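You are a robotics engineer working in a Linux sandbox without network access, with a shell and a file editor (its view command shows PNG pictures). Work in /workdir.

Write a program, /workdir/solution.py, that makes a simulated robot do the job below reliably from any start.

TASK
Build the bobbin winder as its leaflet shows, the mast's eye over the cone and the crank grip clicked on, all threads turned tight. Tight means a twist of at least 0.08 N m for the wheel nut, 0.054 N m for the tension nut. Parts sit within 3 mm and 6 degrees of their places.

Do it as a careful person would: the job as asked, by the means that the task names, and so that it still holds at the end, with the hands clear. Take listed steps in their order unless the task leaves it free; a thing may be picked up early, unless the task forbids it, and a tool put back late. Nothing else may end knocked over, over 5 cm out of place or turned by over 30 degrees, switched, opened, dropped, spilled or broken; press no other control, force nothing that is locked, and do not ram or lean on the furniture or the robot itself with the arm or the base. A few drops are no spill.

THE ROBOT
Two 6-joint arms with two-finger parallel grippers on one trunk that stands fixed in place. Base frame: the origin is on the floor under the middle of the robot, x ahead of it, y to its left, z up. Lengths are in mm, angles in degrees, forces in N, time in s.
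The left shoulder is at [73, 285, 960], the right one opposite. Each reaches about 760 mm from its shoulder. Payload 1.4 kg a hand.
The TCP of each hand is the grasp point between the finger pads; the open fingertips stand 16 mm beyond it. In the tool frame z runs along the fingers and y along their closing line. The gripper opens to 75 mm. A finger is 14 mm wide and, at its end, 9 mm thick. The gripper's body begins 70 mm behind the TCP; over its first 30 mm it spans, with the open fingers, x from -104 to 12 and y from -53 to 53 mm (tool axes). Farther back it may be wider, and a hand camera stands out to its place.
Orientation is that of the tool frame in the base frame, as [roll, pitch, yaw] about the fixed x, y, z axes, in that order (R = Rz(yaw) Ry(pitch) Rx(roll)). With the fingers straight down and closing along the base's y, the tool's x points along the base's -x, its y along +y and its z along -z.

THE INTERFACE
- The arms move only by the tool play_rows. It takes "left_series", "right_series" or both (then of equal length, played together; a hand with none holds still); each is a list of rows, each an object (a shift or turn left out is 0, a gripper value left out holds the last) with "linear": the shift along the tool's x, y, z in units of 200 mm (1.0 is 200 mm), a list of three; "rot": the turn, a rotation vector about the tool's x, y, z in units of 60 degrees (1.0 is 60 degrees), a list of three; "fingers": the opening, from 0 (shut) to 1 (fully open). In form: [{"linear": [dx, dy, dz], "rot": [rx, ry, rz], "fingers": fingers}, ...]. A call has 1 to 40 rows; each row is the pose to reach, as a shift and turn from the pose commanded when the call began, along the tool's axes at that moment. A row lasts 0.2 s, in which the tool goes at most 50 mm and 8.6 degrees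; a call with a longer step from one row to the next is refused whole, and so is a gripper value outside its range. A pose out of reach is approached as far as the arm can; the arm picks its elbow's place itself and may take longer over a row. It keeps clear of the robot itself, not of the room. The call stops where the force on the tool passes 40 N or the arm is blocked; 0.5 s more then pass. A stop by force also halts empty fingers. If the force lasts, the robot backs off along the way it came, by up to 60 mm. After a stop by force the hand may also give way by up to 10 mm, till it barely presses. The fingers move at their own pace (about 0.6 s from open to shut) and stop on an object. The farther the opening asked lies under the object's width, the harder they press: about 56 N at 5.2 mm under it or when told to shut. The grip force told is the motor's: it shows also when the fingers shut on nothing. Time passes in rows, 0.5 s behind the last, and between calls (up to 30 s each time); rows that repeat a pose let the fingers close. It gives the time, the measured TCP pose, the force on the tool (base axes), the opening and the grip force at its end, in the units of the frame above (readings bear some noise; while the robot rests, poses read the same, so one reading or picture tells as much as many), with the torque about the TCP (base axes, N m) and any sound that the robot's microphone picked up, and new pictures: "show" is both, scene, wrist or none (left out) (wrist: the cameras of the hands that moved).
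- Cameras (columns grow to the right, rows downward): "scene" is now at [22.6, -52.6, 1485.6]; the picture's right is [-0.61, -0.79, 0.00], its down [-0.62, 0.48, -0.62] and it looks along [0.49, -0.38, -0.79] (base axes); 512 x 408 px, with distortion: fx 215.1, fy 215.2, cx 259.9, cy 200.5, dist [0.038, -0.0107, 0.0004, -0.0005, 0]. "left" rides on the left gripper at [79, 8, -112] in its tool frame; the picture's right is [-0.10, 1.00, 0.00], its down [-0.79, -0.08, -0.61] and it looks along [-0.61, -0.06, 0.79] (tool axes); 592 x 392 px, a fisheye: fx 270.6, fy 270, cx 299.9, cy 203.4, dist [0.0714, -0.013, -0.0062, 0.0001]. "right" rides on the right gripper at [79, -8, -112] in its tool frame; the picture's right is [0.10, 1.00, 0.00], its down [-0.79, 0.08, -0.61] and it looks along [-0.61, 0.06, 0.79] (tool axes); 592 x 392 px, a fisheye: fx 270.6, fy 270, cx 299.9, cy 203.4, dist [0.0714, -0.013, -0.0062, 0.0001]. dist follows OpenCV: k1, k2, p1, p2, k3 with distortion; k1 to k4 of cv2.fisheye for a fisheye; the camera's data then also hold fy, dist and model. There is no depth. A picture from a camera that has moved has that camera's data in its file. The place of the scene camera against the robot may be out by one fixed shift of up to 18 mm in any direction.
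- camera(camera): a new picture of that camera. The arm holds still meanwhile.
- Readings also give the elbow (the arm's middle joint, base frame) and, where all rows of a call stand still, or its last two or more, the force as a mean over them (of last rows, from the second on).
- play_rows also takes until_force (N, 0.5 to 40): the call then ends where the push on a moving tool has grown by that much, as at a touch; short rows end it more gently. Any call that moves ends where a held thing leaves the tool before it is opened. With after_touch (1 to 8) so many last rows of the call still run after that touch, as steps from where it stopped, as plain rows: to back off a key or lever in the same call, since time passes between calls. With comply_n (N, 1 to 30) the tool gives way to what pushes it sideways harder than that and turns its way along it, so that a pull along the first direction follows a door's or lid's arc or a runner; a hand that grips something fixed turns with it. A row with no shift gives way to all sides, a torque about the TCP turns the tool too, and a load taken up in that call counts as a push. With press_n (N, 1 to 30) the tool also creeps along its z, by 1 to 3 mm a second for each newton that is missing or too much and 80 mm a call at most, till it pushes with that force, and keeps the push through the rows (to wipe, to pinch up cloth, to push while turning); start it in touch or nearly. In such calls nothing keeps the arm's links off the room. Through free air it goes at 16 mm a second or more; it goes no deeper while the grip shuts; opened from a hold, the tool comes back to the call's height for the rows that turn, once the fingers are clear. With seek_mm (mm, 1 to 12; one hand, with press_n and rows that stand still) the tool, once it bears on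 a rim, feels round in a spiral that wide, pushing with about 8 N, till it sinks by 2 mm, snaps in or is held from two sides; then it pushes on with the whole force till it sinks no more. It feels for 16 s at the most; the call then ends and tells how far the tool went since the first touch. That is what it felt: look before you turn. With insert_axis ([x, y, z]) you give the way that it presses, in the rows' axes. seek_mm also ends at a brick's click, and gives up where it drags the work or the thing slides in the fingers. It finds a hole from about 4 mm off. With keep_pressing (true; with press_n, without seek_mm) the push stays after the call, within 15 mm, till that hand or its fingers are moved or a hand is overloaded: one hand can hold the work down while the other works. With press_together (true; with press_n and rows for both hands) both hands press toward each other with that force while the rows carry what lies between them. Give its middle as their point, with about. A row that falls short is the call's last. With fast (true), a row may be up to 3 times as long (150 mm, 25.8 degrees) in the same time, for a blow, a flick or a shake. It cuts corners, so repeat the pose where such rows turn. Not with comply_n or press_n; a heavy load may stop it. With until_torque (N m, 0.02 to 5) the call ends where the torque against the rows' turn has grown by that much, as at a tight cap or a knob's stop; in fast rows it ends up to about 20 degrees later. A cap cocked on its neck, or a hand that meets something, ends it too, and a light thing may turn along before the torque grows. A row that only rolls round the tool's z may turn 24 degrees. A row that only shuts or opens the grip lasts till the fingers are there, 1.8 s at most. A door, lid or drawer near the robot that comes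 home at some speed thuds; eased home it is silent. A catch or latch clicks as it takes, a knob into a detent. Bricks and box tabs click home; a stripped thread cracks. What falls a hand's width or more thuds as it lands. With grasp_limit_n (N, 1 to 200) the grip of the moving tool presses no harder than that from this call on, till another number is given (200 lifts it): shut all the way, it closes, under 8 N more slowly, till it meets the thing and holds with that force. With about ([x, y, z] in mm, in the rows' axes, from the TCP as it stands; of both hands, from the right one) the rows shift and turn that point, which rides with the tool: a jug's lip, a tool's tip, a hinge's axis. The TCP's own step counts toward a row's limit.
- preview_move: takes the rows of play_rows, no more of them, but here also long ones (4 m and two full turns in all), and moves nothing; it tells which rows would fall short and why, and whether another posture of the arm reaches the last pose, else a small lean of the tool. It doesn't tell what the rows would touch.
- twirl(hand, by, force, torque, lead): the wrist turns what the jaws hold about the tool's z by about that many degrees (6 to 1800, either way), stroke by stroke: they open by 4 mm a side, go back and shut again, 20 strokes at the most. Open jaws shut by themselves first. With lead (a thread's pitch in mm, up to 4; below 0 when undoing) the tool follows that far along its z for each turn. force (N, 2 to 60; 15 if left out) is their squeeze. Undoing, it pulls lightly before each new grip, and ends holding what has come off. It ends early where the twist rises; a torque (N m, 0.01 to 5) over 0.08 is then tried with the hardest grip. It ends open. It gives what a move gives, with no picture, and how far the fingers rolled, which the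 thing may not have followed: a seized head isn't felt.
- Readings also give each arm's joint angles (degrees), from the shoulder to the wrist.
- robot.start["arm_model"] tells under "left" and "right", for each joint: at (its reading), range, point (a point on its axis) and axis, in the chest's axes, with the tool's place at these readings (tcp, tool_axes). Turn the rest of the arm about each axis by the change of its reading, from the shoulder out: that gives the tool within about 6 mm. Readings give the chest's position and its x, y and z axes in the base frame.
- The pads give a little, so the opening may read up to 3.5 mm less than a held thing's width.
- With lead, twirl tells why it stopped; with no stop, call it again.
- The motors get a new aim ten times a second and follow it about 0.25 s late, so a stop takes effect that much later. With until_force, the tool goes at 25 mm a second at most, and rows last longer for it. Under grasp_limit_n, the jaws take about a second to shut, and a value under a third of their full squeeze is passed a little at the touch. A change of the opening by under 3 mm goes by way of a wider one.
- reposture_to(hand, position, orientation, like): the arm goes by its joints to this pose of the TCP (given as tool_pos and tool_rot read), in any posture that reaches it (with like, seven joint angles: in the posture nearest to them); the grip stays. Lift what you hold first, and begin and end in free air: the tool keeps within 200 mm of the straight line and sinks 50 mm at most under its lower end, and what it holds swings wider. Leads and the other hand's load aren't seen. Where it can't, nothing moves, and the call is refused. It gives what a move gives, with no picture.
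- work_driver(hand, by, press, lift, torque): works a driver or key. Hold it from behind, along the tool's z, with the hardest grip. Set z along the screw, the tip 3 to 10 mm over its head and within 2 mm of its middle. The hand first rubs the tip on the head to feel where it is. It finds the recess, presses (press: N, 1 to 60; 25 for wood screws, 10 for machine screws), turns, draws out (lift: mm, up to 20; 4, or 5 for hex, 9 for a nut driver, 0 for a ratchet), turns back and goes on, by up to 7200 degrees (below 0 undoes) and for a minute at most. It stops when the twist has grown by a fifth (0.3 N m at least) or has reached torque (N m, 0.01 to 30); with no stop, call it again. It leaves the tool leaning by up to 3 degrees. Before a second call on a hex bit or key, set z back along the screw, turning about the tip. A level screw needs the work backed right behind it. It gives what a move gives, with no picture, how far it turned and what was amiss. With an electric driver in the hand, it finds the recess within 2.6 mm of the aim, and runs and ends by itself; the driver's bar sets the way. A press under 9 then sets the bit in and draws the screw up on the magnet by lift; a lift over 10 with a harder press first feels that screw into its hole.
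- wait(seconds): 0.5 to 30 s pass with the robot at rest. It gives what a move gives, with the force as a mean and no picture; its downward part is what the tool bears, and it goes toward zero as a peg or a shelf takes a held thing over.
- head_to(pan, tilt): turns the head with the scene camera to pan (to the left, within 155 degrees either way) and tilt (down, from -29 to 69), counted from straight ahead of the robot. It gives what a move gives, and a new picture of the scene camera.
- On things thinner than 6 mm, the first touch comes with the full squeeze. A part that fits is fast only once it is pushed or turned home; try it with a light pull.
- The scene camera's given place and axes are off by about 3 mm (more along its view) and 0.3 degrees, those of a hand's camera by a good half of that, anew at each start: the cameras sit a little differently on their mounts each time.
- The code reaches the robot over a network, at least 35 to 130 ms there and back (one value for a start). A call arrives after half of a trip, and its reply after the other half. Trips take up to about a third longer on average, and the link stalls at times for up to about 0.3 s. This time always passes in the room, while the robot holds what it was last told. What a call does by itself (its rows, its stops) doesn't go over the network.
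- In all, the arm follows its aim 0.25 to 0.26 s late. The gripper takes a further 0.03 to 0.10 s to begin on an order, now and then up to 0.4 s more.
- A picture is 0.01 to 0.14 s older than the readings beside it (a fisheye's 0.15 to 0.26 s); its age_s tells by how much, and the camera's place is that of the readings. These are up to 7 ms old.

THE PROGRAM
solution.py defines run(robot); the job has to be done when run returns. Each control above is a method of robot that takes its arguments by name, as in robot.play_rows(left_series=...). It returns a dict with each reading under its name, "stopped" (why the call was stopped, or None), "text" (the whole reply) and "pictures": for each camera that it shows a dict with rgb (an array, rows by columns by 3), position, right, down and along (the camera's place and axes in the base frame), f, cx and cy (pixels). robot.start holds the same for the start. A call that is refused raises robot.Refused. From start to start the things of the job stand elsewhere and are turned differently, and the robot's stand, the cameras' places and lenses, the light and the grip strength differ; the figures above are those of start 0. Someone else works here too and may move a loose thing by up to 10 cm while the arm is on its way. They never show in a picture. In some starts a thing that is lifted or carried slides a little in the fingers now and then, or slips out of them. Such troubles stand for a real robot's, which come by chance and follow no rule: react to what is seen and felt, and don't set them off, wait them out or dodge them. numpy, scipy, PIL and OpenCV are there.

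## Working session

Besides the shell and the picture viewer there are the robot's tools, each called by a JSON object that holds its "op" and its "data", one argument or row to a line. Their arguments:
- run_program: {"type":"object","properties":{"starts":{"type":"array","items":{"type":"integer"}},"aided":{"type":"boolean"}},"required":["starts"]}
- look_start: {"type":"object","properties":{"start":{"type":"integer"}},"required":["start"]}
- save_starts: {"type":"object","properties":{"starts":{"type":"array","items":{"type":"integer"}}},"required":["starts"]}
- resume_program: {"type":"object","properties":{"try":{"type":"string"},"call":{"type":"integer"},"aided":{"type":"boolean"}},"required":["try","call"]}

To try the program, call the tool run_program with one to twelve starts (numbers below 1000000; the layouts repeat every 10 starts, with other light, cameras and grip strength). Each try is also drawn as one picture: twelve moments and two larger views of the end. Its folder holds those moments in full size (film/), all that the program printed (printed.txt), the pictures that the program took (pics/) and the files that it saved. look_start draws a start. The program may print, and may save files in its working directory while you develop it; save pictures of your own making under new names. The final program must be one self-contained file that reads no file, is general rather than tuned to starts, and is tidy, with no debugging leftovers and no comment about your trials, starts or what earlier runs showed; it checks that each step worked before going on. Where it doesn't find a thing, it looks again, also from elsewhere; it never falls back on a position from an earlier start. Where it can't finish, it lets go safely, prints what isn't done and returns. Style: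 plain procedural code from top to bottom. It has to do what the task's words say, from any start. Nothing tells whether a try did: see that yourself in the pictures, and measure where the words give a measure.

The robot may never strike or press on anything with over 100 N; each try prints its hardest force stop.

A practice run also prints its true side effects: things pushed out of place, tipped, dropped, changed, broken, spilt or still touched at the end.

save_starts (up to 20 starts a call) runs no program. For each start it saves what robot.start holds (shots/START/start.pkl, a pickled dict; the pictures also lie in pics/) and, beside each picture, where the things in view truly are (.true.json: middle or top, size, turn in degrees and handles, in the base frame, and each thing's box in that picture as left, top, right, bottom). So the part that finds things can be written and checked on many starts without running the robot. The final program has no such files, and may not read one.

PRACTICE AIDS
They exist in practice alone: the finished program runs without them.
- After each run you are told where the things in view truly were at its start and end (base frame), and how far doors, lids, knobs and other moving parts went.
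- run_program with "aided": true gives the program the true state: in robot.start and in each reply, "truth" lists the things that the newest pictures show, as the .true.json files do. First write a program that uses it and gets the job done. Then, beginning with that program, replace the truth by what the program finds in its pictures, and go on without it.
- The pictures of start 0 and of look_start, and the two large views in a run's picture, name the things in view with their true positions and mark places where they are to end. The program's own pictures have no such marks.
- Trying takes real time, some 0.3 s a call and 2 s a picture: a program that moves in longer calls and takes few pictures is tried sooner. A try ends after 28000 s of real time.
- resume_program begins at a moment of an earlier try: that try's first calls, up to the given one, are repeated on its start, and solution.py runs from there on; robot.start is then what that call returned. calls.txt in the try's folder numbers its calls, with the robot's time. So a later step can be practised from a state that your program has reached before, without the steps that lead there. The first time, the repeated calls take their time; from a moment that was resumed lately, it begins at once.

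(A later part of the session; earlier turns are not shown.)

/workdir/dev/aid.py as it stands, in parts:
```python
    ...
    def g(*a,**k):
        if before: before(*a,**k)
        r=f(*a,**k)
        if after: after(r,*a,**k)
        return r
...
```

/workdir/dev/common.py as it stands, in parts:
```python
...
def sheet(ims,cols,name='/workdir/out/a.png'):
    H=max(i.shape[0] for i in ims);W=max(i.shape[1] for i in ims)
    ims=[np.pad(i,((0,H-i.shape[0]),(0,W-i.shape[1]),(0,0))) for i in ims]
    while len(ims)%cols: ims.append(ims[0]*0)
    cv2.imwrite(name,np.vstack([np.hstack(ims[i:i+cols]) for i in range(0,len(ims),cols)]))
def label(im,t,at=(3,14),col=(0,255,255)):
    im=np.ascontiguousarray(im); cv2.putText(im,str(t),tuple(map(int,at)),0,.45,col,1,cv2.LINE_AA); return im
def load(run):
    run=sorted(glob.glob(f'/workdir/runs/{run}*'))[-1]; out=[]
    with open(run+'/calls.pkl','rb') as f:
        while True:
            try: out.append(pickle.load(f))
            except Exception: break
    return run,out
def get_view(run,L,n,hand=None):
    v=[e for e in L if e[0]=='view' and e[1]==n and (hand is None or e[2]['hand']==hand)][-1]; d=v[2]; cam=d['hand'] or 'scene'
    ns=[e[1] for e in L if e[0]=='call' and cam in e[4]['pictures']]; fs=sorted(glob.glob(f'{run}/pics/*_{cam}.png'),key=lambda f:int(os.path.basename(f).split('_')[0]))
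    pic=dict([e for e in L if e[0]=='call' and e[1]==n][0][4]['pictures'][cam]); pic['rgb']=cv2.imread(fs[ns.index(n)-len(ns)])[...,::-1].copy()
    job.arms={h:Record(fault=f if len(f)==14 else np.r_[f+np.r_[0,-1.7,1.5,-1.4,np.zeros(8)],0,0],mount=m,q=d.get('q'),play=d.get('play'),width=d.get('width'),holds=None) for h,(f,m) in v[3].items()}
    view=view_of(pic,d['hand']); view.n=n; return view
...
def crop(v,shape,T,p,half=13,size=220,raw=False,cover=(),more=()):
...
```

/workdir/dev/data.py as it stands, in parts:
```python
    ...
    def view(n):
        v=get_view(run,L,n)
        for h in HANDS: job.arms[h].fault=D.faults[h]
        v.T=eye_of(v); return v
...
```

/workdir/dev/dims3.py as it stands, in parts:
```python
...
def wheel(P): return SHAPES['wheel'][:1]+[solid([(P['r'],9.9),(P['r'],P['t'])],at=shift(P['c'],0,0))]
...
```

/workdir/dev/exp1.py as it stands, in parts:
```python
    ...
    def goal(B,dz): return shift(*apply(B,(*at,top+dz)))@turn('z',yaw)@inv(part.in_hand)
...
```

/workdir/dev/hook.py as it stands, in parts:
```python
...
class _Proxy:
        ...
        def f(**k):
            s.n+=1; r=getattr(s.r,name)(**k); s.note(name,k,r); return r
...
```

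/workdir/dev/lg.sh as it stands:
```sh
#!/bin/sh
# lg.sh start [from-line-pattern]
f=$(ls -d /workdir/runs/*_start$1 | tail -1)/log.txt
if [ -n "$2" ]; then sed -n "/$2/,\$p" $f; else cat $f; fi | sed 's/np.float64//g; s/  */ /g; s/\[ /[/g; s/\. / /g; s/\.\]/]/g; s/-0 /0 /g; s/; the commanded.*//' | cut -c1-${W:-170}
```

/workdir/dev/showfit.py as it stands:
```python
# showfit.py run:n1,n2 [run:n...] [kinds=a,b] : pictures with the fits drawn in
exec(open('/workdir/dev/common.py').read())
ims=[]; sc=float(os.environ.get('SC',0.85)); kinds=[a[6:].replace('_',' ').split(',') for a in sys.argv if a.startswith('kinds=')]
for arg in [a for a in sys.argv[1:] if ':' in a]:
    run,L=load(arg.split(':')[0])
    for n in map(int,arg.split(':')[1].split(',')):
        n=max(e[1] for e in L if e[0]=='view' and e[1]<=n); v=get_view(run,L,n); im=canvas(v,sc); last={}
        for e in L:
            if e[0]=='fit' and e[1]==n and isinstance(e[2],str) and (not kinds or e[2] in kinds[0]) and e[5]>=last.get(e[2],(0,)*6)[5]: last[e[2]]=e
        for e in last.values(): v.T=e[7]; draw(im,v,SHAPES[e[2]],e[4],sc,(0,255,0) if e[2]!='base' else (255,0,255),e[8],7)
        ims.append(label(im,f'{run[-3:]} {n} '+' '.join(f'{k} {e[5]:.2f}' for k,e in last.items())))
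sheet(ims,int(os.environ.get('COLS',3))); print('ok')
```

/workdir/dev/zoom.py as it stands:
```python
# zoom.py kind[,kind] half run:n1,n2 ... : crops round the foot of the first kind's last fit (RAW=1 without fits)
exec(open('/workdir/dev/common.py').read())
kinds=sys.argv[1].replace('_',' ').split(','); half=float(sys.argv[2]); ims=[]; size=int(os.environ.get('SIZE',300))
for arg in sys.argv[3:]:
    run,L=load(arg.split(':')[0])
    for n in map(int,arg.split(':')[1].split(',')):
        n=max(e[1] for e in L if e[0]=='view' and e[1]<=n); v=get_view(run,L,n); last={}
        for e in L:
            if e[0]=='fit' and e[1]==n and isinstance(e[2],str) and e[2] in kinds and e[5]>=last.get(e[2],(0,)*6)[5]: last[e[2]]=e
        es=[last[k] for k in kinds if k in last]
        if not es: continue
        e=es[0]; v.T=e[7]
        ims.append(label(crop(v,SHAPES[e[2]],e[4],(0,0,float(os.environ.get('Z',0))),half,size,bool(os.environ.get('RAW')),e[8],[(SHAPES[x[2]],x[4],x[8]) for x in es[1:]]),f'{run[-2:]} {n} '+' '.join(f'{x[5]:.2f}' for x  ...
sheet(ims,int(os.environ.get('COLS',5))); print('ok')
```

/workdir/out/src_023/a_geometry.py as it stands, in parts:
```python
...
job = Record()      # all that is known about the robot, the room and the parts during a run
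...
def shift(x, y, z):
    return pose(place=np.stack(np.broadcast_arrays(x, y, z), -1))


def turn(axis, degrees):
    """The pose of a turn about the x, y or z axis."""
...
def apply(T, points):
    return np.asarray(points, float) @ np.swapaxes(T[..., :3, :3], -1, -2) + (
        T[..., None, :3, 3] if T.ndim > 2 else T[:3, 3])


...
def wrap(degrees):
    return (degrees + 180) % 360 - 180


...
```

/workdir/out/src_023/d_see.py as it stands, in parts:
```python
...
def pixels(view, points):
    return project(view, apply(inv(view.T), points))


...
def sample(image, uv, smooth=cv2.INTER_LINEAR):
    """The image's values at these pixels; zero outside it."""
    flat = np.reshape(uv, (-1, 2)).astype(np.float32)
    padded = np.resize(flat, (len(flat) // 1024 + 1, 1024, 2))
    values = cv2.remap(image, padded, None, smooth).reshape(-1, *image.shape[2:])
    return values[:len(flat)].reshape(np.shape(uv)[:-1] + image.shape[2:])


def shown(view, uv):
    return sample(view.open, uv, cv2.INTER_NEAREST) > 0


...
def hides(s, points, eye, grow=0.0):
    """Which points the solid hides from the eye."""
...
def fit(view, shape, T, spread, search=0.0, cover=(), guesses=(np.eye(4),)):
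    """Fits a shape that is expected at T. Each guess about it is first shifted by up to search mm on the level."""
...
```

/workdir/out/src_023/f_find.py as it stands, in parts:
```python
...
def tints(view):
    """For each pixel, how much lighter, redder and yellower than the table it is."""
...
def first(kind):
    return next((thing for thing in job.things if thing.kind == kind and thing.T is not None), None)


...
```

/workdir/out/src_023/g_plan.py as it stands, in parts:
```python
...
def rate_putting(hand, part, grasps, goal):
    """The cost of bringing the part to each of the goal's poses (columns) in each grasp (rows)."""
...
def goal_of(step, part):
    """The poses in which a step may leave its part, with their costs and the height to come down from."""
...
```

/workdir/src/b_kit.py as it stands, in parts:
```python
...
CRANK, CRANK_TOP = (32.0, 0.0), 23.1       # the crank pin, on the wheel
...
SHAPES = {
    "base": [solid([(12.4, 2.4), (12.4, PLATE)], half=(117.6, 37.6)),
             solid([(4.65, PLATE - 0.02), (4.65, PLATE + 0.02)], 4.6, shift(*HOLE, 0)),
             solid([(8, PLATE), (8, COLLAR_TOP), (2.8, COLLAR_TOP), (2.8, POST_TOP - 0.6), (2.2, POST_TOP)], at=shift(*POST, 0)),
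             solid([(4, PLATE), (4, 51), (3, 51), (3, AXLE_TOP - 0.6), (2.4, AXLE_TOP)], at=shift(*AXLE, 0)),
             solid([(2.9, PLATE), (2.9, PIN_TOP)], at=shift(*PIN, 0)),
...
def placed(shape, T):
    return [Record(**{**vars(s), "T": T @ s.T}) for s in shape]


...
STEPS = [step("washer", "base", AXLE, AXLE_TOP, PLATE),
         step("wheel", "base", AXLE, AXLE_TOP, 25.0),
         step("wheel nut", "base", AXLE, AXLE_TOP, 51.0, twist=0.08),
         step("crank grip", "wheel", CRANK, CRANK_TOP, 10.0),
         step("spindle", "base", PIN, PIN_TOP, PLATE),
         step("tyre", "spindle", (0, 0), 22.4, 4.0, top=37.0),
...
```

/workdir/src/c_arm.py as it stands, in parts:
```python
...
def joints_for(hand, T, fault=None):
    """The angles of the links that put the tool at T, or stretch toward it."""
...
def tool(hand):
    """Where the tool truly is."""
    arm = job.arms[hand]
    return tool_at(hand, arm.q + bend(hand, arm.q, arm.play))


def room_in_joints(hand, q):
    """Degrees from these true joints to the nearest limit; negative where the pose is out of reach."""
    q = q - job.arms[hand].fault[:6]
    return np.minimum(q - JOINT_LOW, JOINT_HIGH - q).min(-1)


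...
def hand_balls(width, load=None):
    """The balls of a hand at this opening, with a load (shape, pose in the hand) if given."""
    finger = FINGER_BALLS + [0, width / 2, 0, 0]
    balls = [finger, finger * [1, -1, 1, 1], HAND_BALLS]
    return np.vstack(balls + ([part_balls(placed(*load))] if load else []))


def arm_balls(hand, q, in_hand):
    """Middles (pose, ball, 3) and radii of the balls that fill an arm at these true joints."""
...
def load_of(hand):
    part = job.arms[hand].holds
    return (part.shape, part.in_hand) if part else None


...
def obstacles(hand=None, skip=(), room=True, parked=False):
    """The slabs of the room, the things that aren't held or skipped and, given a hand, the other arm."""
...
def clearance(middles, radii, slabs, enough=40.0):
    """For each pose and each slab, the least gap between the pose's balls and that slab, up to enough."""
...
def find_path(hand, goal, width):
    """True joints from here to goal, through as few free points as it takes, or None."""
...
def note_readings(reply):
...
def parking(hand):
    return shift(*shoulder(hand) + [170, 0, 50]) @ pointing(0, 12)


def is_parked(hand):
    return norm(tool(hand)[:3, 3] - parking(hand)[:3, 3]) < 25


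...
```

View /workdir/out/a.png

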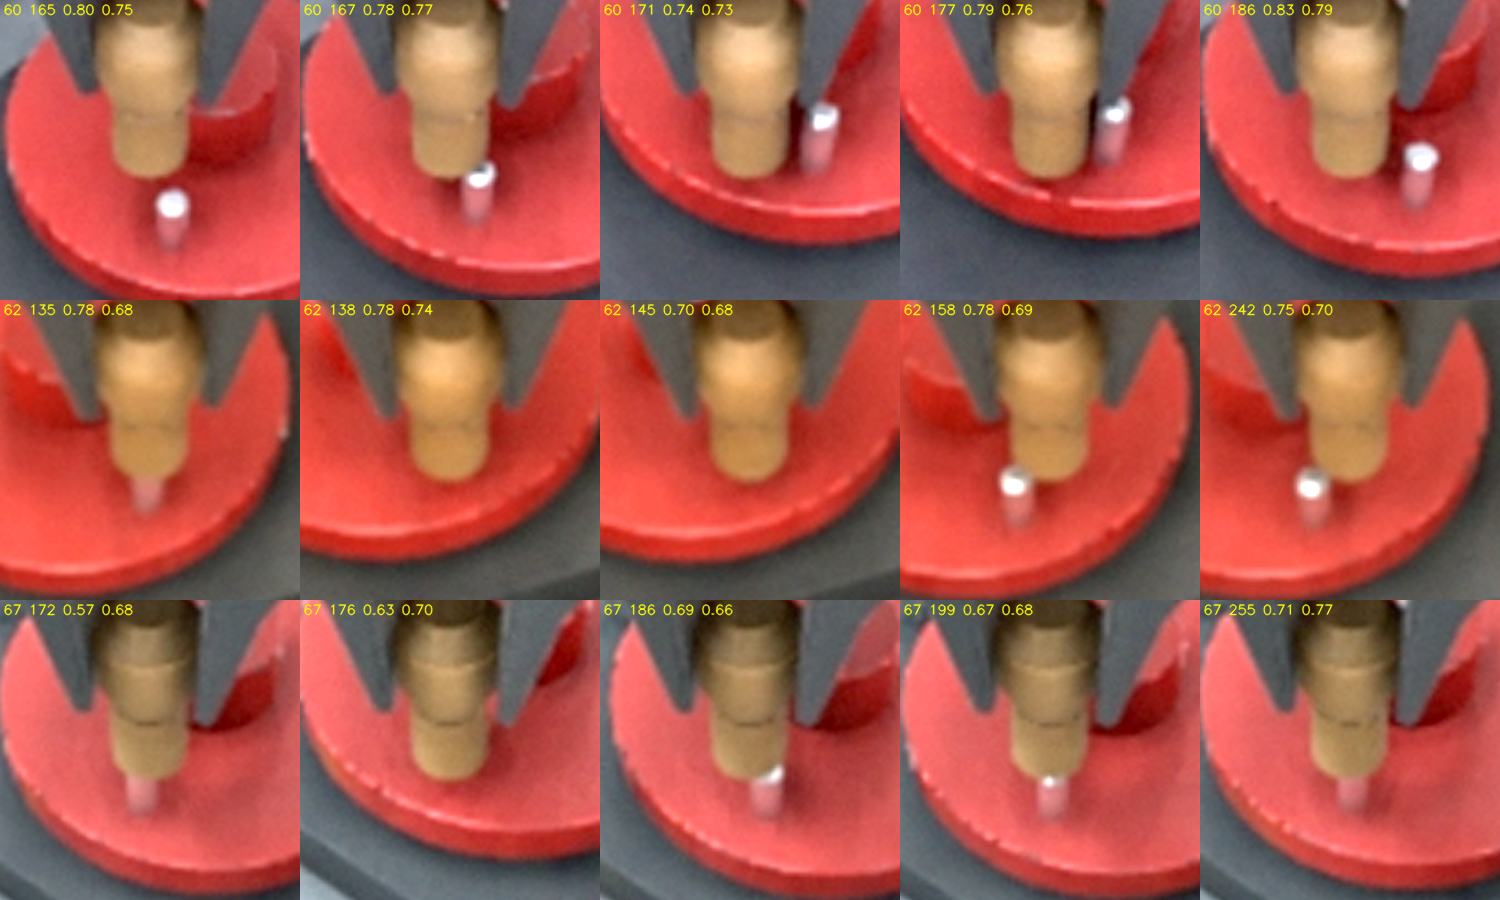

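```bash
cd /workdir; W=210 dev/lg.sh 63 "pick rod" | grep -v " see " | cut -d' ' -f1,3- ; W=210 dev/lg.sh 64 "CHECKPOINT survey" | head -12;  W=210 dev/lg.sh 67 "SEEK" | head -5
```

```text
[49 pick rod right tilt 6 at [0 1 52]
[62 picked w 4.8 sc 0.59 slip [-1 0.3 0 -0.4 -1.4 0.4] err [1.9 -2.3 0.5 0 2 ]
[64 near [0.8 0.9 17.4] true [1 1 18.5 1 40 ] lean 0.4 slip [-0.2 -0.8 0.3] sc 0.58 0.64 F [1 0 -0]
[66 near [-0.1 2.1 5.6] true [0 2 6.5 1 40 ] lean 0.3 slip [-0.4 -1.1 0.4] sc 0.66 0.67 F [1 0 0]
[68 TRIAL [0 0] (1.5, 2.5, 0.2, 3) IN 0 [-0.4 1.6 3.7] [0.3 0.4 -6.7]
[69 touch [-0.1 0.4 -6.9] true [0 0 -5.5 1 40 ] lean 0.2 slip [-0.5 -0.9 0.4] sc 0.61 0.6 F [1 0 0]
[74 TRIAL [1 0] (2.5, 2.5, 0.2, 3) IN 0 [0.4 0.5 0.8] [0.7 0.1 -7.8]
[75 touch [0 0.4 -8 ] true [0 0 -6.5 1 40 ] lean 0.0 slip [-0.4 -0.9 0.3] sc 0.61 0.57 F [0 -1 0]
[80 TRIAL [-0.5 0.9] (1.5, 4.0, 0.2, 3) IN 0 [-0.5 1.2 1.8] [0.4 0.4 -6.8]
[84 near [-0.1 0.1 6 ] true [0 0 7.5 1 39 ] lean 0.1 slip [-0.5 -1.2 0.3] sc 0.65 0.62 F [-2 0 0]
[86 TRIAL [-0.5 -0.9] (2.0, 2.5, 0.0, 3) IN 0 [-0.9 0.6 2.9] [-0.4 -0.1 -8.3]
[92 TRIAL [0 0] (2.0, 2.5, 0.2, 2) IN 1 [0.3 0.5 0.4] [0.6 -0.1 -1.2] [0.5 0.7 -5.4]
[98 TRIAL [1 0] (2.0, 2.5, 0.2, 5) IN 1 [1.7 -2.3 0.5] [1.3 -0.8 -1.3] [0.6 0.8 -7.9]
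[102 near [2 1.1 6.1] true [2 1 7.5 1 39 ] lean 0.2 slip [-0.4 -1.1 0.4] sc 0.67 0.67 F [0 0 1]
[104 TRIAL [1 0] (1.5, 2.5, 0.2, 3) IN 0 [1.5 1 1.3] [0.9 0.7 -7 ]
[110 TRIAL [-0.5 0.9] (2.5, 2.5, 0.2, 3) IN 1 [-0.7 0.5 1.2] [0.5 -0.4 -1.3] [0.8 0.7 -6.9]
[117 TRIAL [-0.5 -0.9] (1.5, 4.0, 0.2, 3) IN 2 [-0.6 0 1.6] [0.2 -1.2 -1.3] [0.3 -0.7 -1.4] [0.8 0 -12.2]
[121 near [-2 0.7 6 ] true [-1 0 6.5 1 39 ] lean 0.3 slip [-0.4 -1.3 0.5] sc 0.68 0.63 F [1 0 0]
[123 TRIAL [0 0] (2.0, 2.5, 0.0, 3) IN 0 [-0.8 0.6 1.4] [-0.3 0.5 -7.9]
[131 TRIAL [1 0] (2.0, 2.5, 0.2, 2) IN 3 [0.3 0.7 1.2] [1.3 0.4 -1.1] [2 0.5 -0.5] [2.5 0.2 -1 ] [1.7 1.8 -7.4]
[136 TRIAL [-0.5 0.9] (2.0, 2.5, 0.2, 5) IN 0 [0 1.5 1.5] [0.1 0.9 -7.1]
[140 near [0.2 0.2 4.6] true [1 0 5.5 1 38 ] lean 0.5 slip [-0.4 -1.2 0.4] sc 0.66 0.67 F [-1 0 -0]
[142 TRIAL [-0.5 0.9] (1.5, 2.5, 0.2, 3) IN 0 [0.3 1.4 2.1] [-0.3 0.4 -7.2]
[147 TRIAL [-0.5 -0.9] (2.5, 2.5, 0.2, 3) IN 0 [-1.5 -0.1 0.5] [-0.5 -0.1 -7.5]
[152 TRIAL [0 0] (1.5, 4.0, 0.2, 3) IN 0 [-0.3 0.1 1.7] [0.6 -0.2 -8.5]
[156 near [1.2 0.1 5.7] true [1 0 6.5 1 38 ] lean 0.1 slip [-0.4 -1.1 0.4] sc 0.61 0.66 F [0 0 -0]
[159 TRIAL [1 0] (2.0, 2.5, 0.0, 3) IN 1 [1.5 -0.3 1.6] [1.6 -0.7 -1.2] [0.6 0.5 -5.1]
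[164 TRIAL [-0.5 0.9] (2.0, 2.5, 0.2, 2) IN 0 [-0.9 0.9 1.4] [-0.1 0.5 -6.5]
[172 TRIAL [-0.5 -0.9] (2.0, 2.5, 0.2, 5) IN 3 [-1.1 -0.3 2.1] [-0.4 -1.2 -1.1] [-0.1 -1 -1.1] [0.8 -1.5 -1.1] [-0.3 0.2 -7.3]
[176 near [1 0.3 4.7] true [1 0 5.5 1 38 ] lean 0.2 slip [-0.4 -1.1 0.3] sc 0.66 0.67 F [-2 -2 0]
[178 TRIAL [1.2 1 ] seek IN 0 [1.2 2.1 2.4] [1 0.8 -5.7]
[183 TRIAL [1.2 1 ] seek IN 0 [1.4 0.4 1.3] [1.2 0.7 -5.6]
[185 END cpu 61.46
[50 135] CHECKPOINT survey
[53 150] see spindle inspect sc 0.1 col 0.03 moved [4 -6.3 0.1]
[55 153] see spindle inspect sc 0.13 col 0.0 moved [2.7 -4.5 0.8]
[55 153] FIND AGAIN spindle
[60 166] find spindle True 2 [1.1 1.4 -0.5 0 -70 ]
[60 166] pick spindle left tilt 30 at [0 4 29]
[63 177] see spindle pick sc 0.6 col 0.42 moved [0.6 -0.6 -1.1]
[67 186] see spindle pick sc 0.43 col 0.22 moved [3.7 0.3 -0.8]
[69 189] see spindle pick sc 0.43 col 0.25 moved [-0.4 -2.4 -0.8]
[72 194] see spindle pick sc 0.43 col 0.27 moved [1.5 0.8 0.3]
[76 200] picked w 16.2 sc 0.5 slip [0 0 0 0 0 -0] err [-7.3 0.1 2.2 1 -70 ]
[76 200] Traceback (most recent call last):
[299 743] SEEK ['the right tool went since the first touch: [-7.0, -4.9, -13.8]', 'stopped in row 2 (right hand): it sank and bears again, or is held from two sides
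[300 743] touch [-6.3 7 -14.4] true [-6.8 7.4 -14.5 1 105 ] lean 0.7 slip [0.2 0.6 0.5] sc 0.73 0.77 F [0 1 -1]
[300 743] END cpu 72.19
```

```bash
cd /workdir; Z=15 SIZE=380 python dev/zoom.py spindle 40 024_start64:63,67,69,72,76 && cp out/a.png out/b.png && Z=15 RAW=1 SIZE=380 python dev/zoom.py spindle 40 024_start64:63,67,69,72,76 && python -c "
import cv2,numpy as np
cv2.imwrite('out/a.png',np.vstack([cv2.imread('out/b.png'),cv2.imread('out/a.png')]))"; cat > /tmp/p.py <<'E'
exec(open('/workdir/dev/common.py').read())
run,L=load('024_start64'); last=None
for e in L:
    if e[0]=='call':
        for t in e[4].get('truth',[]):
            if t['name']=='winder spindle' and t['centre']!=last: last=t['centre']; print(e[1],e[2],t['centre'],t['tilt'])
E
python /tmp/p.py
```

```text
ok
ok
0 start [356.0, 59.0, 758.0] 0
52 play_rows [378.0, 15.0, 758.0] 0
53 camera [389.0, -6.0, 758.0] 0
74 play_rows [390.0, -5.0, 759.0] 1
75 play_rows [391.0, -5.0, 798.0] 1
```

View /workdir/out/a.png

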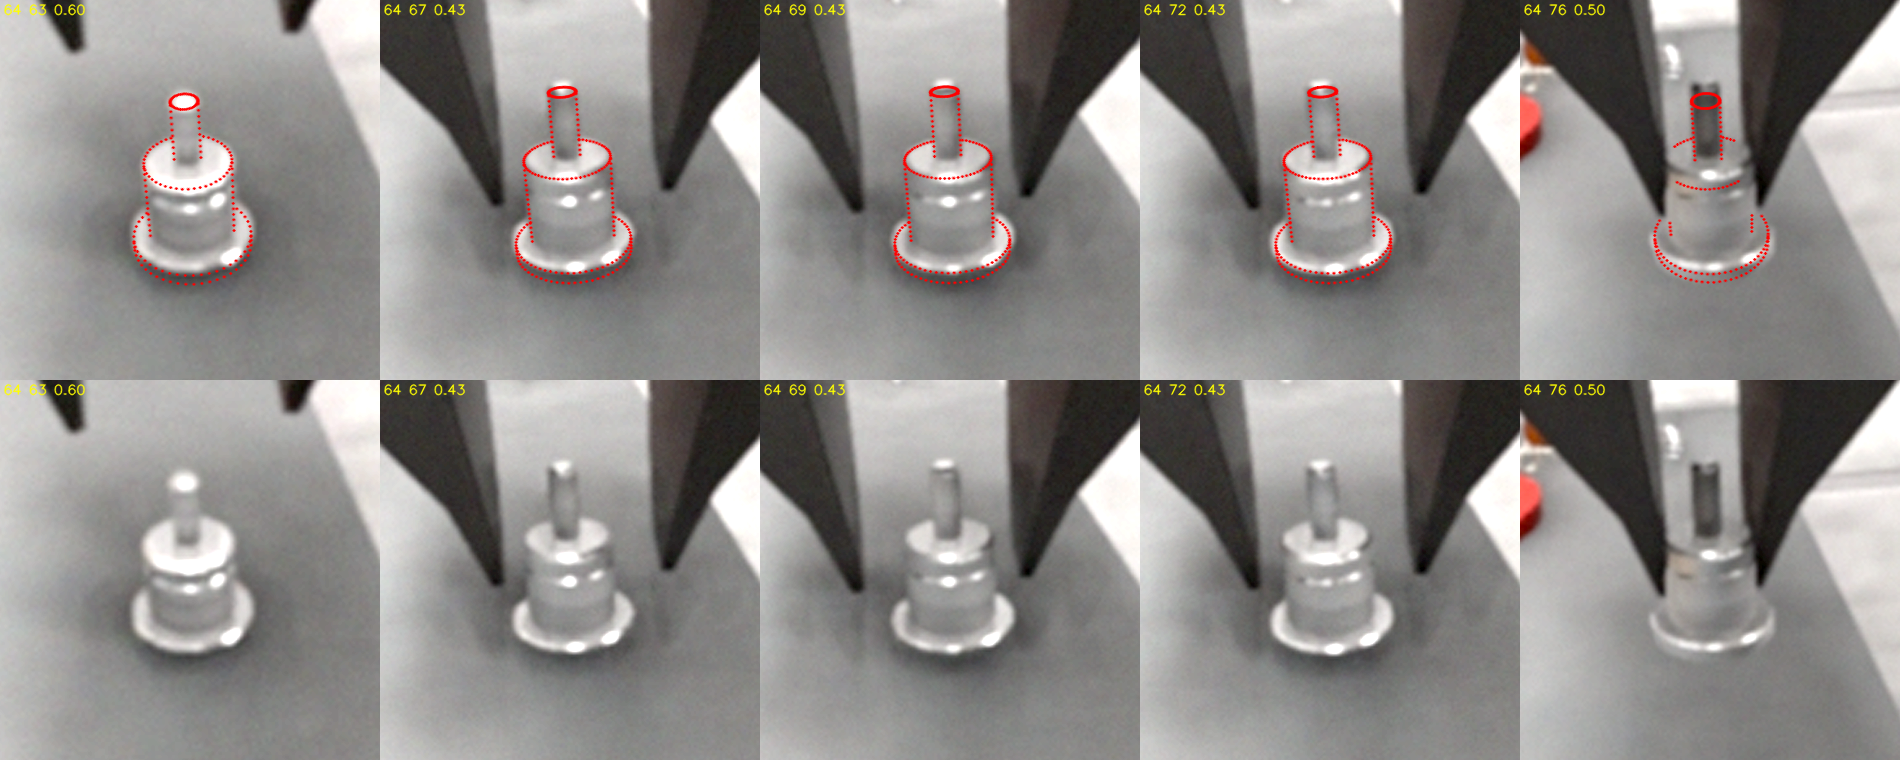

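```bash
cd /workdir; for s in 51 53 57; do echo == $s; W=170 dev/lg.sh $s "find mast" | grep -E "mast|TROUBLE|AGAIN" | head -24; done; echo; W=170 dev/lg.sh 54 "find mast" | grep -E "mast|TROUBLE|AGAIN" | head
```

```text
== 51
[51 154] find mast True 10 [-6 1.4 3 87 73 ]
[55 205] see mast inspect sc 0.7 col 0.72 moved [0.3 -0.2 -1.7]
[57 209] see mast inspect sc 0.38 col 0.96 moved [3.6 4.3 -2 ]
[57 209] FIND AGAIN mast
[60 219] find mast True 1 [-246.2 -478.9 -13.9 87 73 ]
[60 219] TROUBLE no hand can bring the mast to its place
[62 229] TROUBLE no hand can look at that place
[64 233] TROUBLE no hand can look at that place
== 53
[47 126] find mast True 10 [1.1 -2.4 -0.5 92 -46 ]
[53 183] see mast inspect sc 0.72 col 0.9 moved [-2.2 0.9 1.3]
[55 186] see mast inspect sc 0.73 col 0.88 moved [-1 0.3 1.6]
[55 186] pick mast right tilt 26 at [1 -8 54]
[57 214] see mast pick sc 0.73 col 0.92 moved [-0.3 0.8 1.3]
[60 221] see mast pick sc 0.75 col 0.92 moved [-0.1 1.8 0.8]
[62 224] see mast pick sc 0.76 col 0.93 moved [-0.8 -0.8 0.8]
[65 228] TROUBLE the fingers missed the mast
[69 235] see mast inspect sc 0.3 col 0.95 moved [4.5 2.9 -0.9]
[71 238] see mast inspect sc 0.28 col 0.94 moved [1.3 3 -0.4]
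[71 238] FIND AGAIN mast
[75 248] find mast True 2 [-1.4 -4.5 1.9 92 -33 ]
[75 248] pick mast right tilt 20 at [0 -8 54]
[77 270] see mast pick sc 0.72 col 0.93 moved [-3.9 1.5 -0.8]
[80 276] see mast pick sc 0.75 col 0.93 moved [1.8 1.3 -1 ]
[82 279] see mast pick sc 0.76 col 0.93 moved [-1.7 -0.9 0 ]
[94 296] laid mast [274 -376 746] err [0.2 -0.9 0.9 92 -19 ]
[96 300] see mast inspect sc 0.63 col 0.92 moved [-1.7 0.3 0.7]
[98 303] see mast inspect sc 0.67 col 0.9 moved [0.3 1.2 3.8]
[98 303] pick mast right tilt -23 at [4 -7 60]
[100 309] see mast pick sc 0.71 col 0.91 moved [-1 0.4 1.8]
[103 315] see mast pick sc 0.83 col 0.91 moved [0 0.4 2.1]
== 57
[43 95] find mast True 8 [3.2 1.2 0.5 92 132 ]
[49 158] see mast inspect sc 0.57 col 0.9 moved [0.2 4.5 1.1]
[51 161] see mast inspect sc 0.68 col 0.92 moved [3.7 0.8 1.8]
[51 161] pick mast right tilt 7 at [4 -8 127]
[53 188] see mast pick sc 0.57 col 0.91 moved [0.1 -2.4 1.7]
[57 197] see mast pick sc 0.57 col 0.91 moved [1.5 1.6 -0.1]
[59 200] see mast pick sc 0.56 col 0.89 moved [-1.1 -0.6 0.3]
[71 220] laid mast [288 -570 746] err [1.4 1 0.9 92 -102 ]
[73 226] see mast inspect sc 0.5 col 0.9 moved [-3.3 -2.2 -0.9]
[75 230] see mast inspect sc 0.57 col 0.92 moved [2.5 -3.3 2.6]
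[75 230] pick mast right tilt 42 at [4 -5 64]
[77 257] see mast pick sc 0.57 col 0.95 moved [-1.4 3.4 0.3]
[80 263] see mast pick sc 0.54 col 0.93 moved [0.7 0.2 0.6]

[46 122] find mast True 9 [30.2 -52.5 -24.9 88 129 ]
[77 206] see mast inspect sc 0.52 col 0.91 moved [-4.3 -2.7 -1.3]
[80 218] see mast inspect sc 0.45 col 0.93 moved [-2.2 4.9 0.6]
[80 218] pick mast right tilt 49 at [-44 -20 158]
[82 233] see mast pick sc 0.34 col 0.88 moved [-3.6 2.4 1.2]
[82 233] TROUBLE the mast isn't where it was
[89 251] see mast inspect sc 0.52 col 0.92 moved [-0.3 -1.6 0.9]
[92 263] see mast inspect sc 0.44 col 0.94 moved [2.1 -0.1 1.7]
[92 263] pick mast right tilt 48 at [-44 -20 158]
[94 277] see mast pick sc 0.4 col 0.94 moved [-4.5 3.4 0.9]
```

```bash
cd /workdir; SC=1.05 python dev/showfit.py 023_start51:55,57,60 023_start54:77,80,82 023_start53:55,62,69 kinds=mast
```

```text
ok
```

View /workdir/out/a.png

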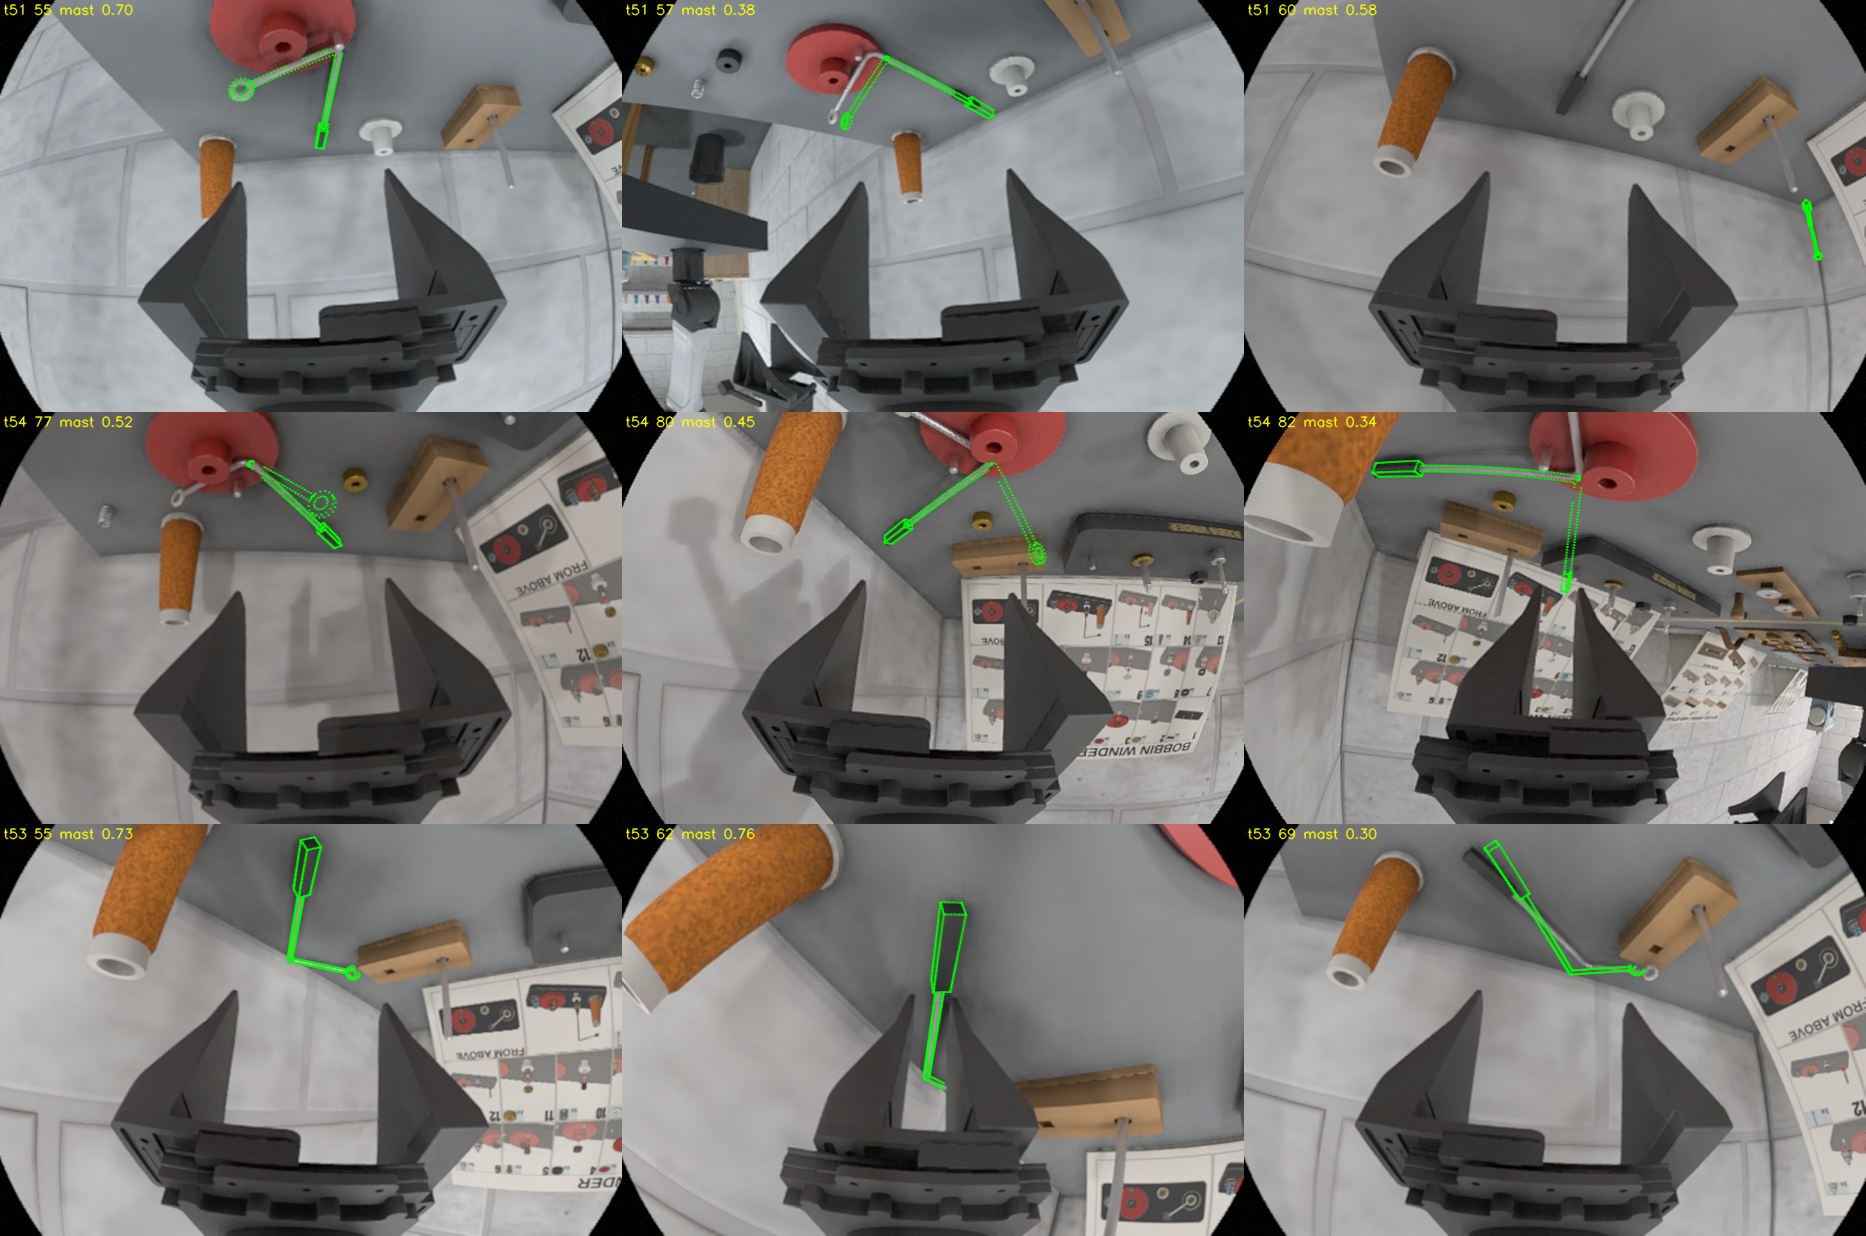

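```bash
cd /workdir; grep -h -E "STEP (2|10) |stroke|TEXT" runs/018_start40/log.txt runs/018_start47/log.txt | cut -c1-190 | sed 's/  */ /g' | awk '/STEP/||/rose|grew|torque|twist/||NR%5==0' | head -50; grep -h -E "push|snap" runs/0{18,19,2}*/log.txt | cut -c1-160 | head -12
```

```text
[131 318] STEP 2 wheel nut 0
[162 396] stroke -150.0 M [0.0, 0.03, 0.02] lag [-0.1 0.9 -1.6 1.1 -0.3 -0.2] w 20.1 None
[182 462] stroke -150.0 M [0.0, 0.06, 0.03] lag [ 0. 1.2 -2.2 1.5 -0.6 -0.2] w 21.4 None
[202 526] TEXT stopped in row 11 (right hand): the torque grew by the amount asked; the commanded pose is now the measured one ['stopped in row 11 (right hand): the torque grew by the amou
[202 526] stroke -150.0 M [0.01, 0.01, -0.13] lag [0. 0. 0. 0. 0. 0.] w 19.8 stopped in row 11 (right hand): the torque grew by the amount asked; the commanded pose is now the measured one
[206 535] TEXT stopped in row 7 (right hand): the torque grew by the amount asked; the commanded pose is now the measured one ['stopped in row 7 (right hand): the torque grew by the amount
[206 535] stroke -150.0 M [0.05, 0.01, -0.1] lag [0. 0. 0. 0. 0. 0.] w 20.0 stopped in row 7 (right hand): the torque grew by the amount asked; the commanded pose is now the measured one
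```

```bash
cd /workdir; grep -h -E "stroke" runs/018_start40/log.txt runs/018_start47/log.txt runs/017*/log.txt | sed 's/  */ /g; s/; the comm.*//; s/(.*hand)//' | cut -c1-150 | head -60 | awk '{print}' | tail -42; W=150 dev/lg.sh 40 "STEP 2 " | head -0; sed -n '/STEP 2 /,/STEP 3/p' runs/018_start40/log.txt | grep -v -E "stroke|see" | sed 's/  */ /g' | cut -c1-150
```

```text
[147 353] stroke -150.0 M [0.04, -0.15, 0.02] lag [ 0.2 1.3 -1.6 1. -0. -0.4] w 19.1 None
[154 370] stroke -150.0 M [0.0, 0.03, -0.01] lag [ 0. 0.4 -0.8 0.6 -0.4 -0.3] w 21.0 None
[158 383] stroke -150.0 M [0.06, 0.02, 0.0] lag [-0.1 0.1 -0.1 0.1 -0.5 -0.2] w 21.4 None
[162 396] stroke -150.0 M [0.0, 0.03, 0.02] lag [-0.1 0.9 -1.6 1.1 -0.3 -0.2] w 20.1 None
[166 409] stroke -150.0 M [0.02, -0.03, 0.03] lag [-0.1 1.2 -2. 1.4 -0.1 -0.3] w 20.8 None
[170 423] stroke -150.0 M [0.02, 0.05, -0.02] lag [ 0. 0.8 -1.3 0.9 -0.5 -0.5] w 21.2 None
[174 436] stroke -150.0 M [0.03, -0.03, 0.02] lag [-0. 0.4 -0.9 0.8 -0.4 -0.2] w 19.9 None
[178 449] stroke -150.0 M [0.01, 0.0, 0.02] lag [ 0. 1. -2. 1.5 -0.4 -0.3] w 21.2 None
[182 462] stroke -150.0 M [0.0, 0.06, 0.03] lag [ 0. 1.2 -2.2 1.5 -0.6 -0.2] w 21.4 None
[186 475] stroke -150.0 M [0.02, -0.04, 0.01] lag [ 0.1 0.5 -0.7 0.5 -0.7 -0.5] w 19.8 None
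[190 489] stroke -150.0 M [-0.04, 0.06, 0.01] lag [ 0.1 1.4 -2.4 1.8 -0.6 -0.5] w 20.9 None
[194 502] stroke -150.0 M [-0.02, -0.03, 0.04] lag [ 0. 1.6 -2.8 2. -0.5 -0.6] w 21.3 None
[198 515] stroke -150.0 M [0.0, -0.02, 0.02] lag [ 0.1 0.5 -0.6 0.4 -0.4 -0.2] w 19.8 None
[202 526] stroke -150.0 M [0.01, 0.01, -0.13] lag [0. 0. 0. 0. 0. 0.] w 19.8 stopped in row 11 : the torque grew by the amount asked
[206 535] stroke -150.0 M [0.05, 0.01, -0.1] lag [0. 0. 0. 0. 0. 0.] w 20.0 stopped in row 7 : the torque grew by the amount asked
[131 318] STEP 2 wheel nut 0
[133 324] pick wheel nut right tilt 25 at [-3. 3. 19.]
[140 335] picked w 19.4 56.3 sc 0.73 slip [-0.2 -0.1 0. 0.3 -0.1 0.4] err [ -0.8 0.9 0.2 0. 107. ]
[142 341] near [ 0.7 -0.4 16.4] true [ 1.5 -0.4 17.5 1. -136. ] lean 0.0 slip [ 0.3 -0.2 0.4] sc 0.8 0.71 F [-4. 1. -1.]
[144 344] near [ 0.1 -0.5 3.5] true [ 1.3 -1.4 4.5 1. -136. ] lean 0.5 slip [ 0.4 -0.2 0.4] sc 0.74 0.73 F [0. 0. 0.]
[146 348] touch [-1.1 0.6 -0.9] true [ -0.5 -0.2 0.5 0. -137. ] lean 0.1 slip [ 0.4 -0.3 0.6] sc 0.61 0.73 F [-0. -0. 1.]
[149 355] touch [ 1.2 0. -1.1] true [-0.5 -0.2 -0.5 1. 70. ] lean 0.2 slip [ 0.3 -0.2 0.4] sc 0.73 0.7 F [-2. -2. -4.]
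[202 526] TEXT stopped in row 11 (right hand): the torque grew by the amount asked; the commanded pose is now the measured one ['stopped in row 11 (ri
[206 535] TEXT stopped in row 7 (right hand): the torque grew by the amount asked; the commanded pose is now the measured one ['stopped in row 7 (righ
[210 539] mounted wheel nut 0.61 123 [52. 0.1 51.1] lean 0.2
[210 539] seated True true [-0.5 -0.2 51.5 0. 7. ]
[210 539] CHECKPOINT wheel nut
[210 539] STEP 3 crank grip 0
```

```bash
cd /workdir; cat > /tmp/p.py <<'E'
exec(open('/workdir/dev/common.py').read())
run,L=load('024_start64'); st,_=pickle.load(open(run+'/ckpt_50.pkl','rb')); vars(job).update(st)
v=[e for e in L if e[0]=='view'][-1]; f=[e for e in L if e[0]=='fit'][-1]; hand='left'
r=[e for e in L if e[0]=='call'][-1][4]; r=[e for e in L if e[0]=='call' and 'clock' in e[4]][-1][4]; note_readings(r)
part=first('spindle'); part.in_hand=inv(tool(hand))@f[4]; job.arms[hand].holds=part; step=STEPS[4]; goal=goal_of(step,part)
c=rate_putting(hand, part, inv(part.in_hand)[None], goal)[0]; print(c.round(0)); i=np.argmin(c)
T=shift(0,0,13+16)@goal.poses[i]@inv(part.in_hand); q=joints_for(hand,T); print(q,room_in_joints(hand,q),joints_for(hand,tool(hand)), is_parked('right'))
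slabs=obstacles(hand); balls=hand_balls(16,load_of(hand)); ends,radii=arm_balls(hand,np.array([joints_for(hand,tool(hand)),q]),balls); g=clearance(ends,radii,slabs); print(g.min(1),g.argmin(1),len(slabs))
print(find_path(hand,q,0))
print(tool('right')[:3,3],parking('right')[:3,3])
E
python /tmp/p.py
```

```text
[ inf  inf  inf  inf  inf  inf  15.  12.  13.  34. 693.  36.  11.  11.  11.  11.  12.  12.  12.  inf  inf  inf  inf  inf  inf  inf  inf  inf  inf  inf  inf  inf  inf  inf  inf  inf]
[-16.19  45.78  91.27  -7.71  -0.54   0.84] 61.831271293139906 [-41.33  32.74 107.14  10.44  -1.81  -1.87] True
[19.49 10.4 ] [ 0 14] 131
[array([-41.33,  32.74, 107.14,  10.44,  -1.81,  -1.87]), array([-35.75,  35.31, 100.75,   2.96,   1.22,  -1.98]), array([-16.19,  45.78,  91.27,  -7.71,  -0.54,   0.84])]
[ 229.77 -300.13 1010.53] [ 230. -300. 1010.]
```

```bash
cd /workdir; cat >> /tmp/p.py <<'E'
for f in [e for e in L if e[0]=='fit' and e[1]==76][:1]:
  part.in_hand=inv(tool(hand))@f[4]; c=rate_putting(hand, part, inv(part.in_hand)[None], goal)[0]; print(np.argmin(c))
  for i in np.flatnonzero(c<20):
    t=time.time(); T=shift(0,0,13+16)@goal.poses[i]@inv(part.in_hand); q=joints_for(hand,T); p=find_path(hand,q,0); 
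    ends,radii=arm_balls(hand,np.array([joints_for(hand,tool(hand)),q]),balls); g=clearance(ends,radii,slabs)
    print(i,c[i].round(1),p and len(p),round(time.time()-t,1),g.min(1).round(1))
E
python /tmp/p.py | tail -14
```

```text
[ inf  inf  inf  inf  inf  inf  15.  12.  13.  34. 693.  36.  11.  11.  11.  11.  12.  12.  12.  inf  inf  inf  inf  inf  inf  inf  inf  inf  inf  inf  inf  inf  inf  inf  inf  inf]
[-16.19  45.78  91.27  -7.71  -0.54   0.84] 61.831271293139906 [-41.33  32.74 107.14  10.44  -1.81  -1.87] True
[19.49 10.4 ] [ 0 14] 131
[array([-41.33,  32.74, 107.14,  10.44,  -1.81,  -1.87]), array([-35.75,  35.31, 100.75,   2.96,   1.22,  -1.98]), array([-16.19,  45.78,  91.27,  -7.71,  -0.54,   0.84])]
[ 229.77 -300.13 1010.53] [ 230. -300. 1010.]
12
9 2.6 3 0.1 [19.5 -1.1]
10 1.7 3 0.1 [19.5 -1.1]
11 1.7 3 0.1 [19.5 -1.1]
12 1.6 3 0.1 [19.5 -1.1]
13 1.7 3 0.1 [19.5 -1.1]
14 1.7 3 0.1 [19.5 -1.1]
15 1.9 3 0.1 [19.5 -1.1]
```

```bash
cd /workdir; cat > /tmp/p.py <<'E'
exec(open('/workdir/dev/common.py').read())
def light_of(view,wheel,cover):
    poses = wheel.T @ turn("z", np.arange(0, 360, 1.5))
    tops = apply(poses, [(*CRANK, CRANK_TOP)])[:, 0]
    tint = cv2.GaussianBlur(tints(view), (0, 0), 1.2)
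    top = sample(tint, pixels(view, tops))
    free = ~np.any([np.zeros(len(tops), bool)] + [hides(s, tops, view.T[:3, 3], 3) for s in list(cover) + placed(wheel.shape[:1], wheel.T)], 0)
    rim = sample(tint, pixels(view, np.roll(tops, 7, 0))) + sample(tint, pixels(view, np.roll(tops, -7, 0)))
    return poses,free * shown(view, pixels(view, tops)) * (top[:, 0] - rim[:, 0] / 2 - 0.3 * abs(top[:, 1]) + 0.15 * rim[:, 1])
ims=[]
for r,ns in (('024_start60',(119,121,153,165,167,171,186)),('024_start62',(89,91,122,133,135,138,158)),('024_start67',(130,132,157,170,172,186,199))):
    run,L=load(r); st,_=pickle.load(open(sorted(glob.glob(run+'/ckpt*'))[0],'rb')); vars(job).update(st)
    for n in ns:
        v=get_view(run,L,n); e=[e for e in L if e[0]=='fit' and e[1]==n and e[2]=='wheel'][-1]; v.T=e[7]; w=Record(T=e[4],shape=SHAPES['wheel'])
        poses,l=light_of(v,w,e[8]); i=np.argmax(l); l2=l.copy(); l2[(np.arange(-10,11)+i)%240]=0
        f=fit(v,w.shape[1:],poses[i],(0.05,0.05,0.05,1.5,1.5,0.1),1.5,list(e[8])+placed(w.shape[:1],w.T))
        ims.append(label(crop(v,w.shape[1:],f.T,(*CRANK,17),22,250),f'{n} {wrap(1.5*i):.0f} l{l[i]:.2f}/{l2.max():.2f} s{f.score:.2f} {f.count}'))
sheet(ims,7)
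E
python /tmp/p.py && echo done
```

```text
done
```

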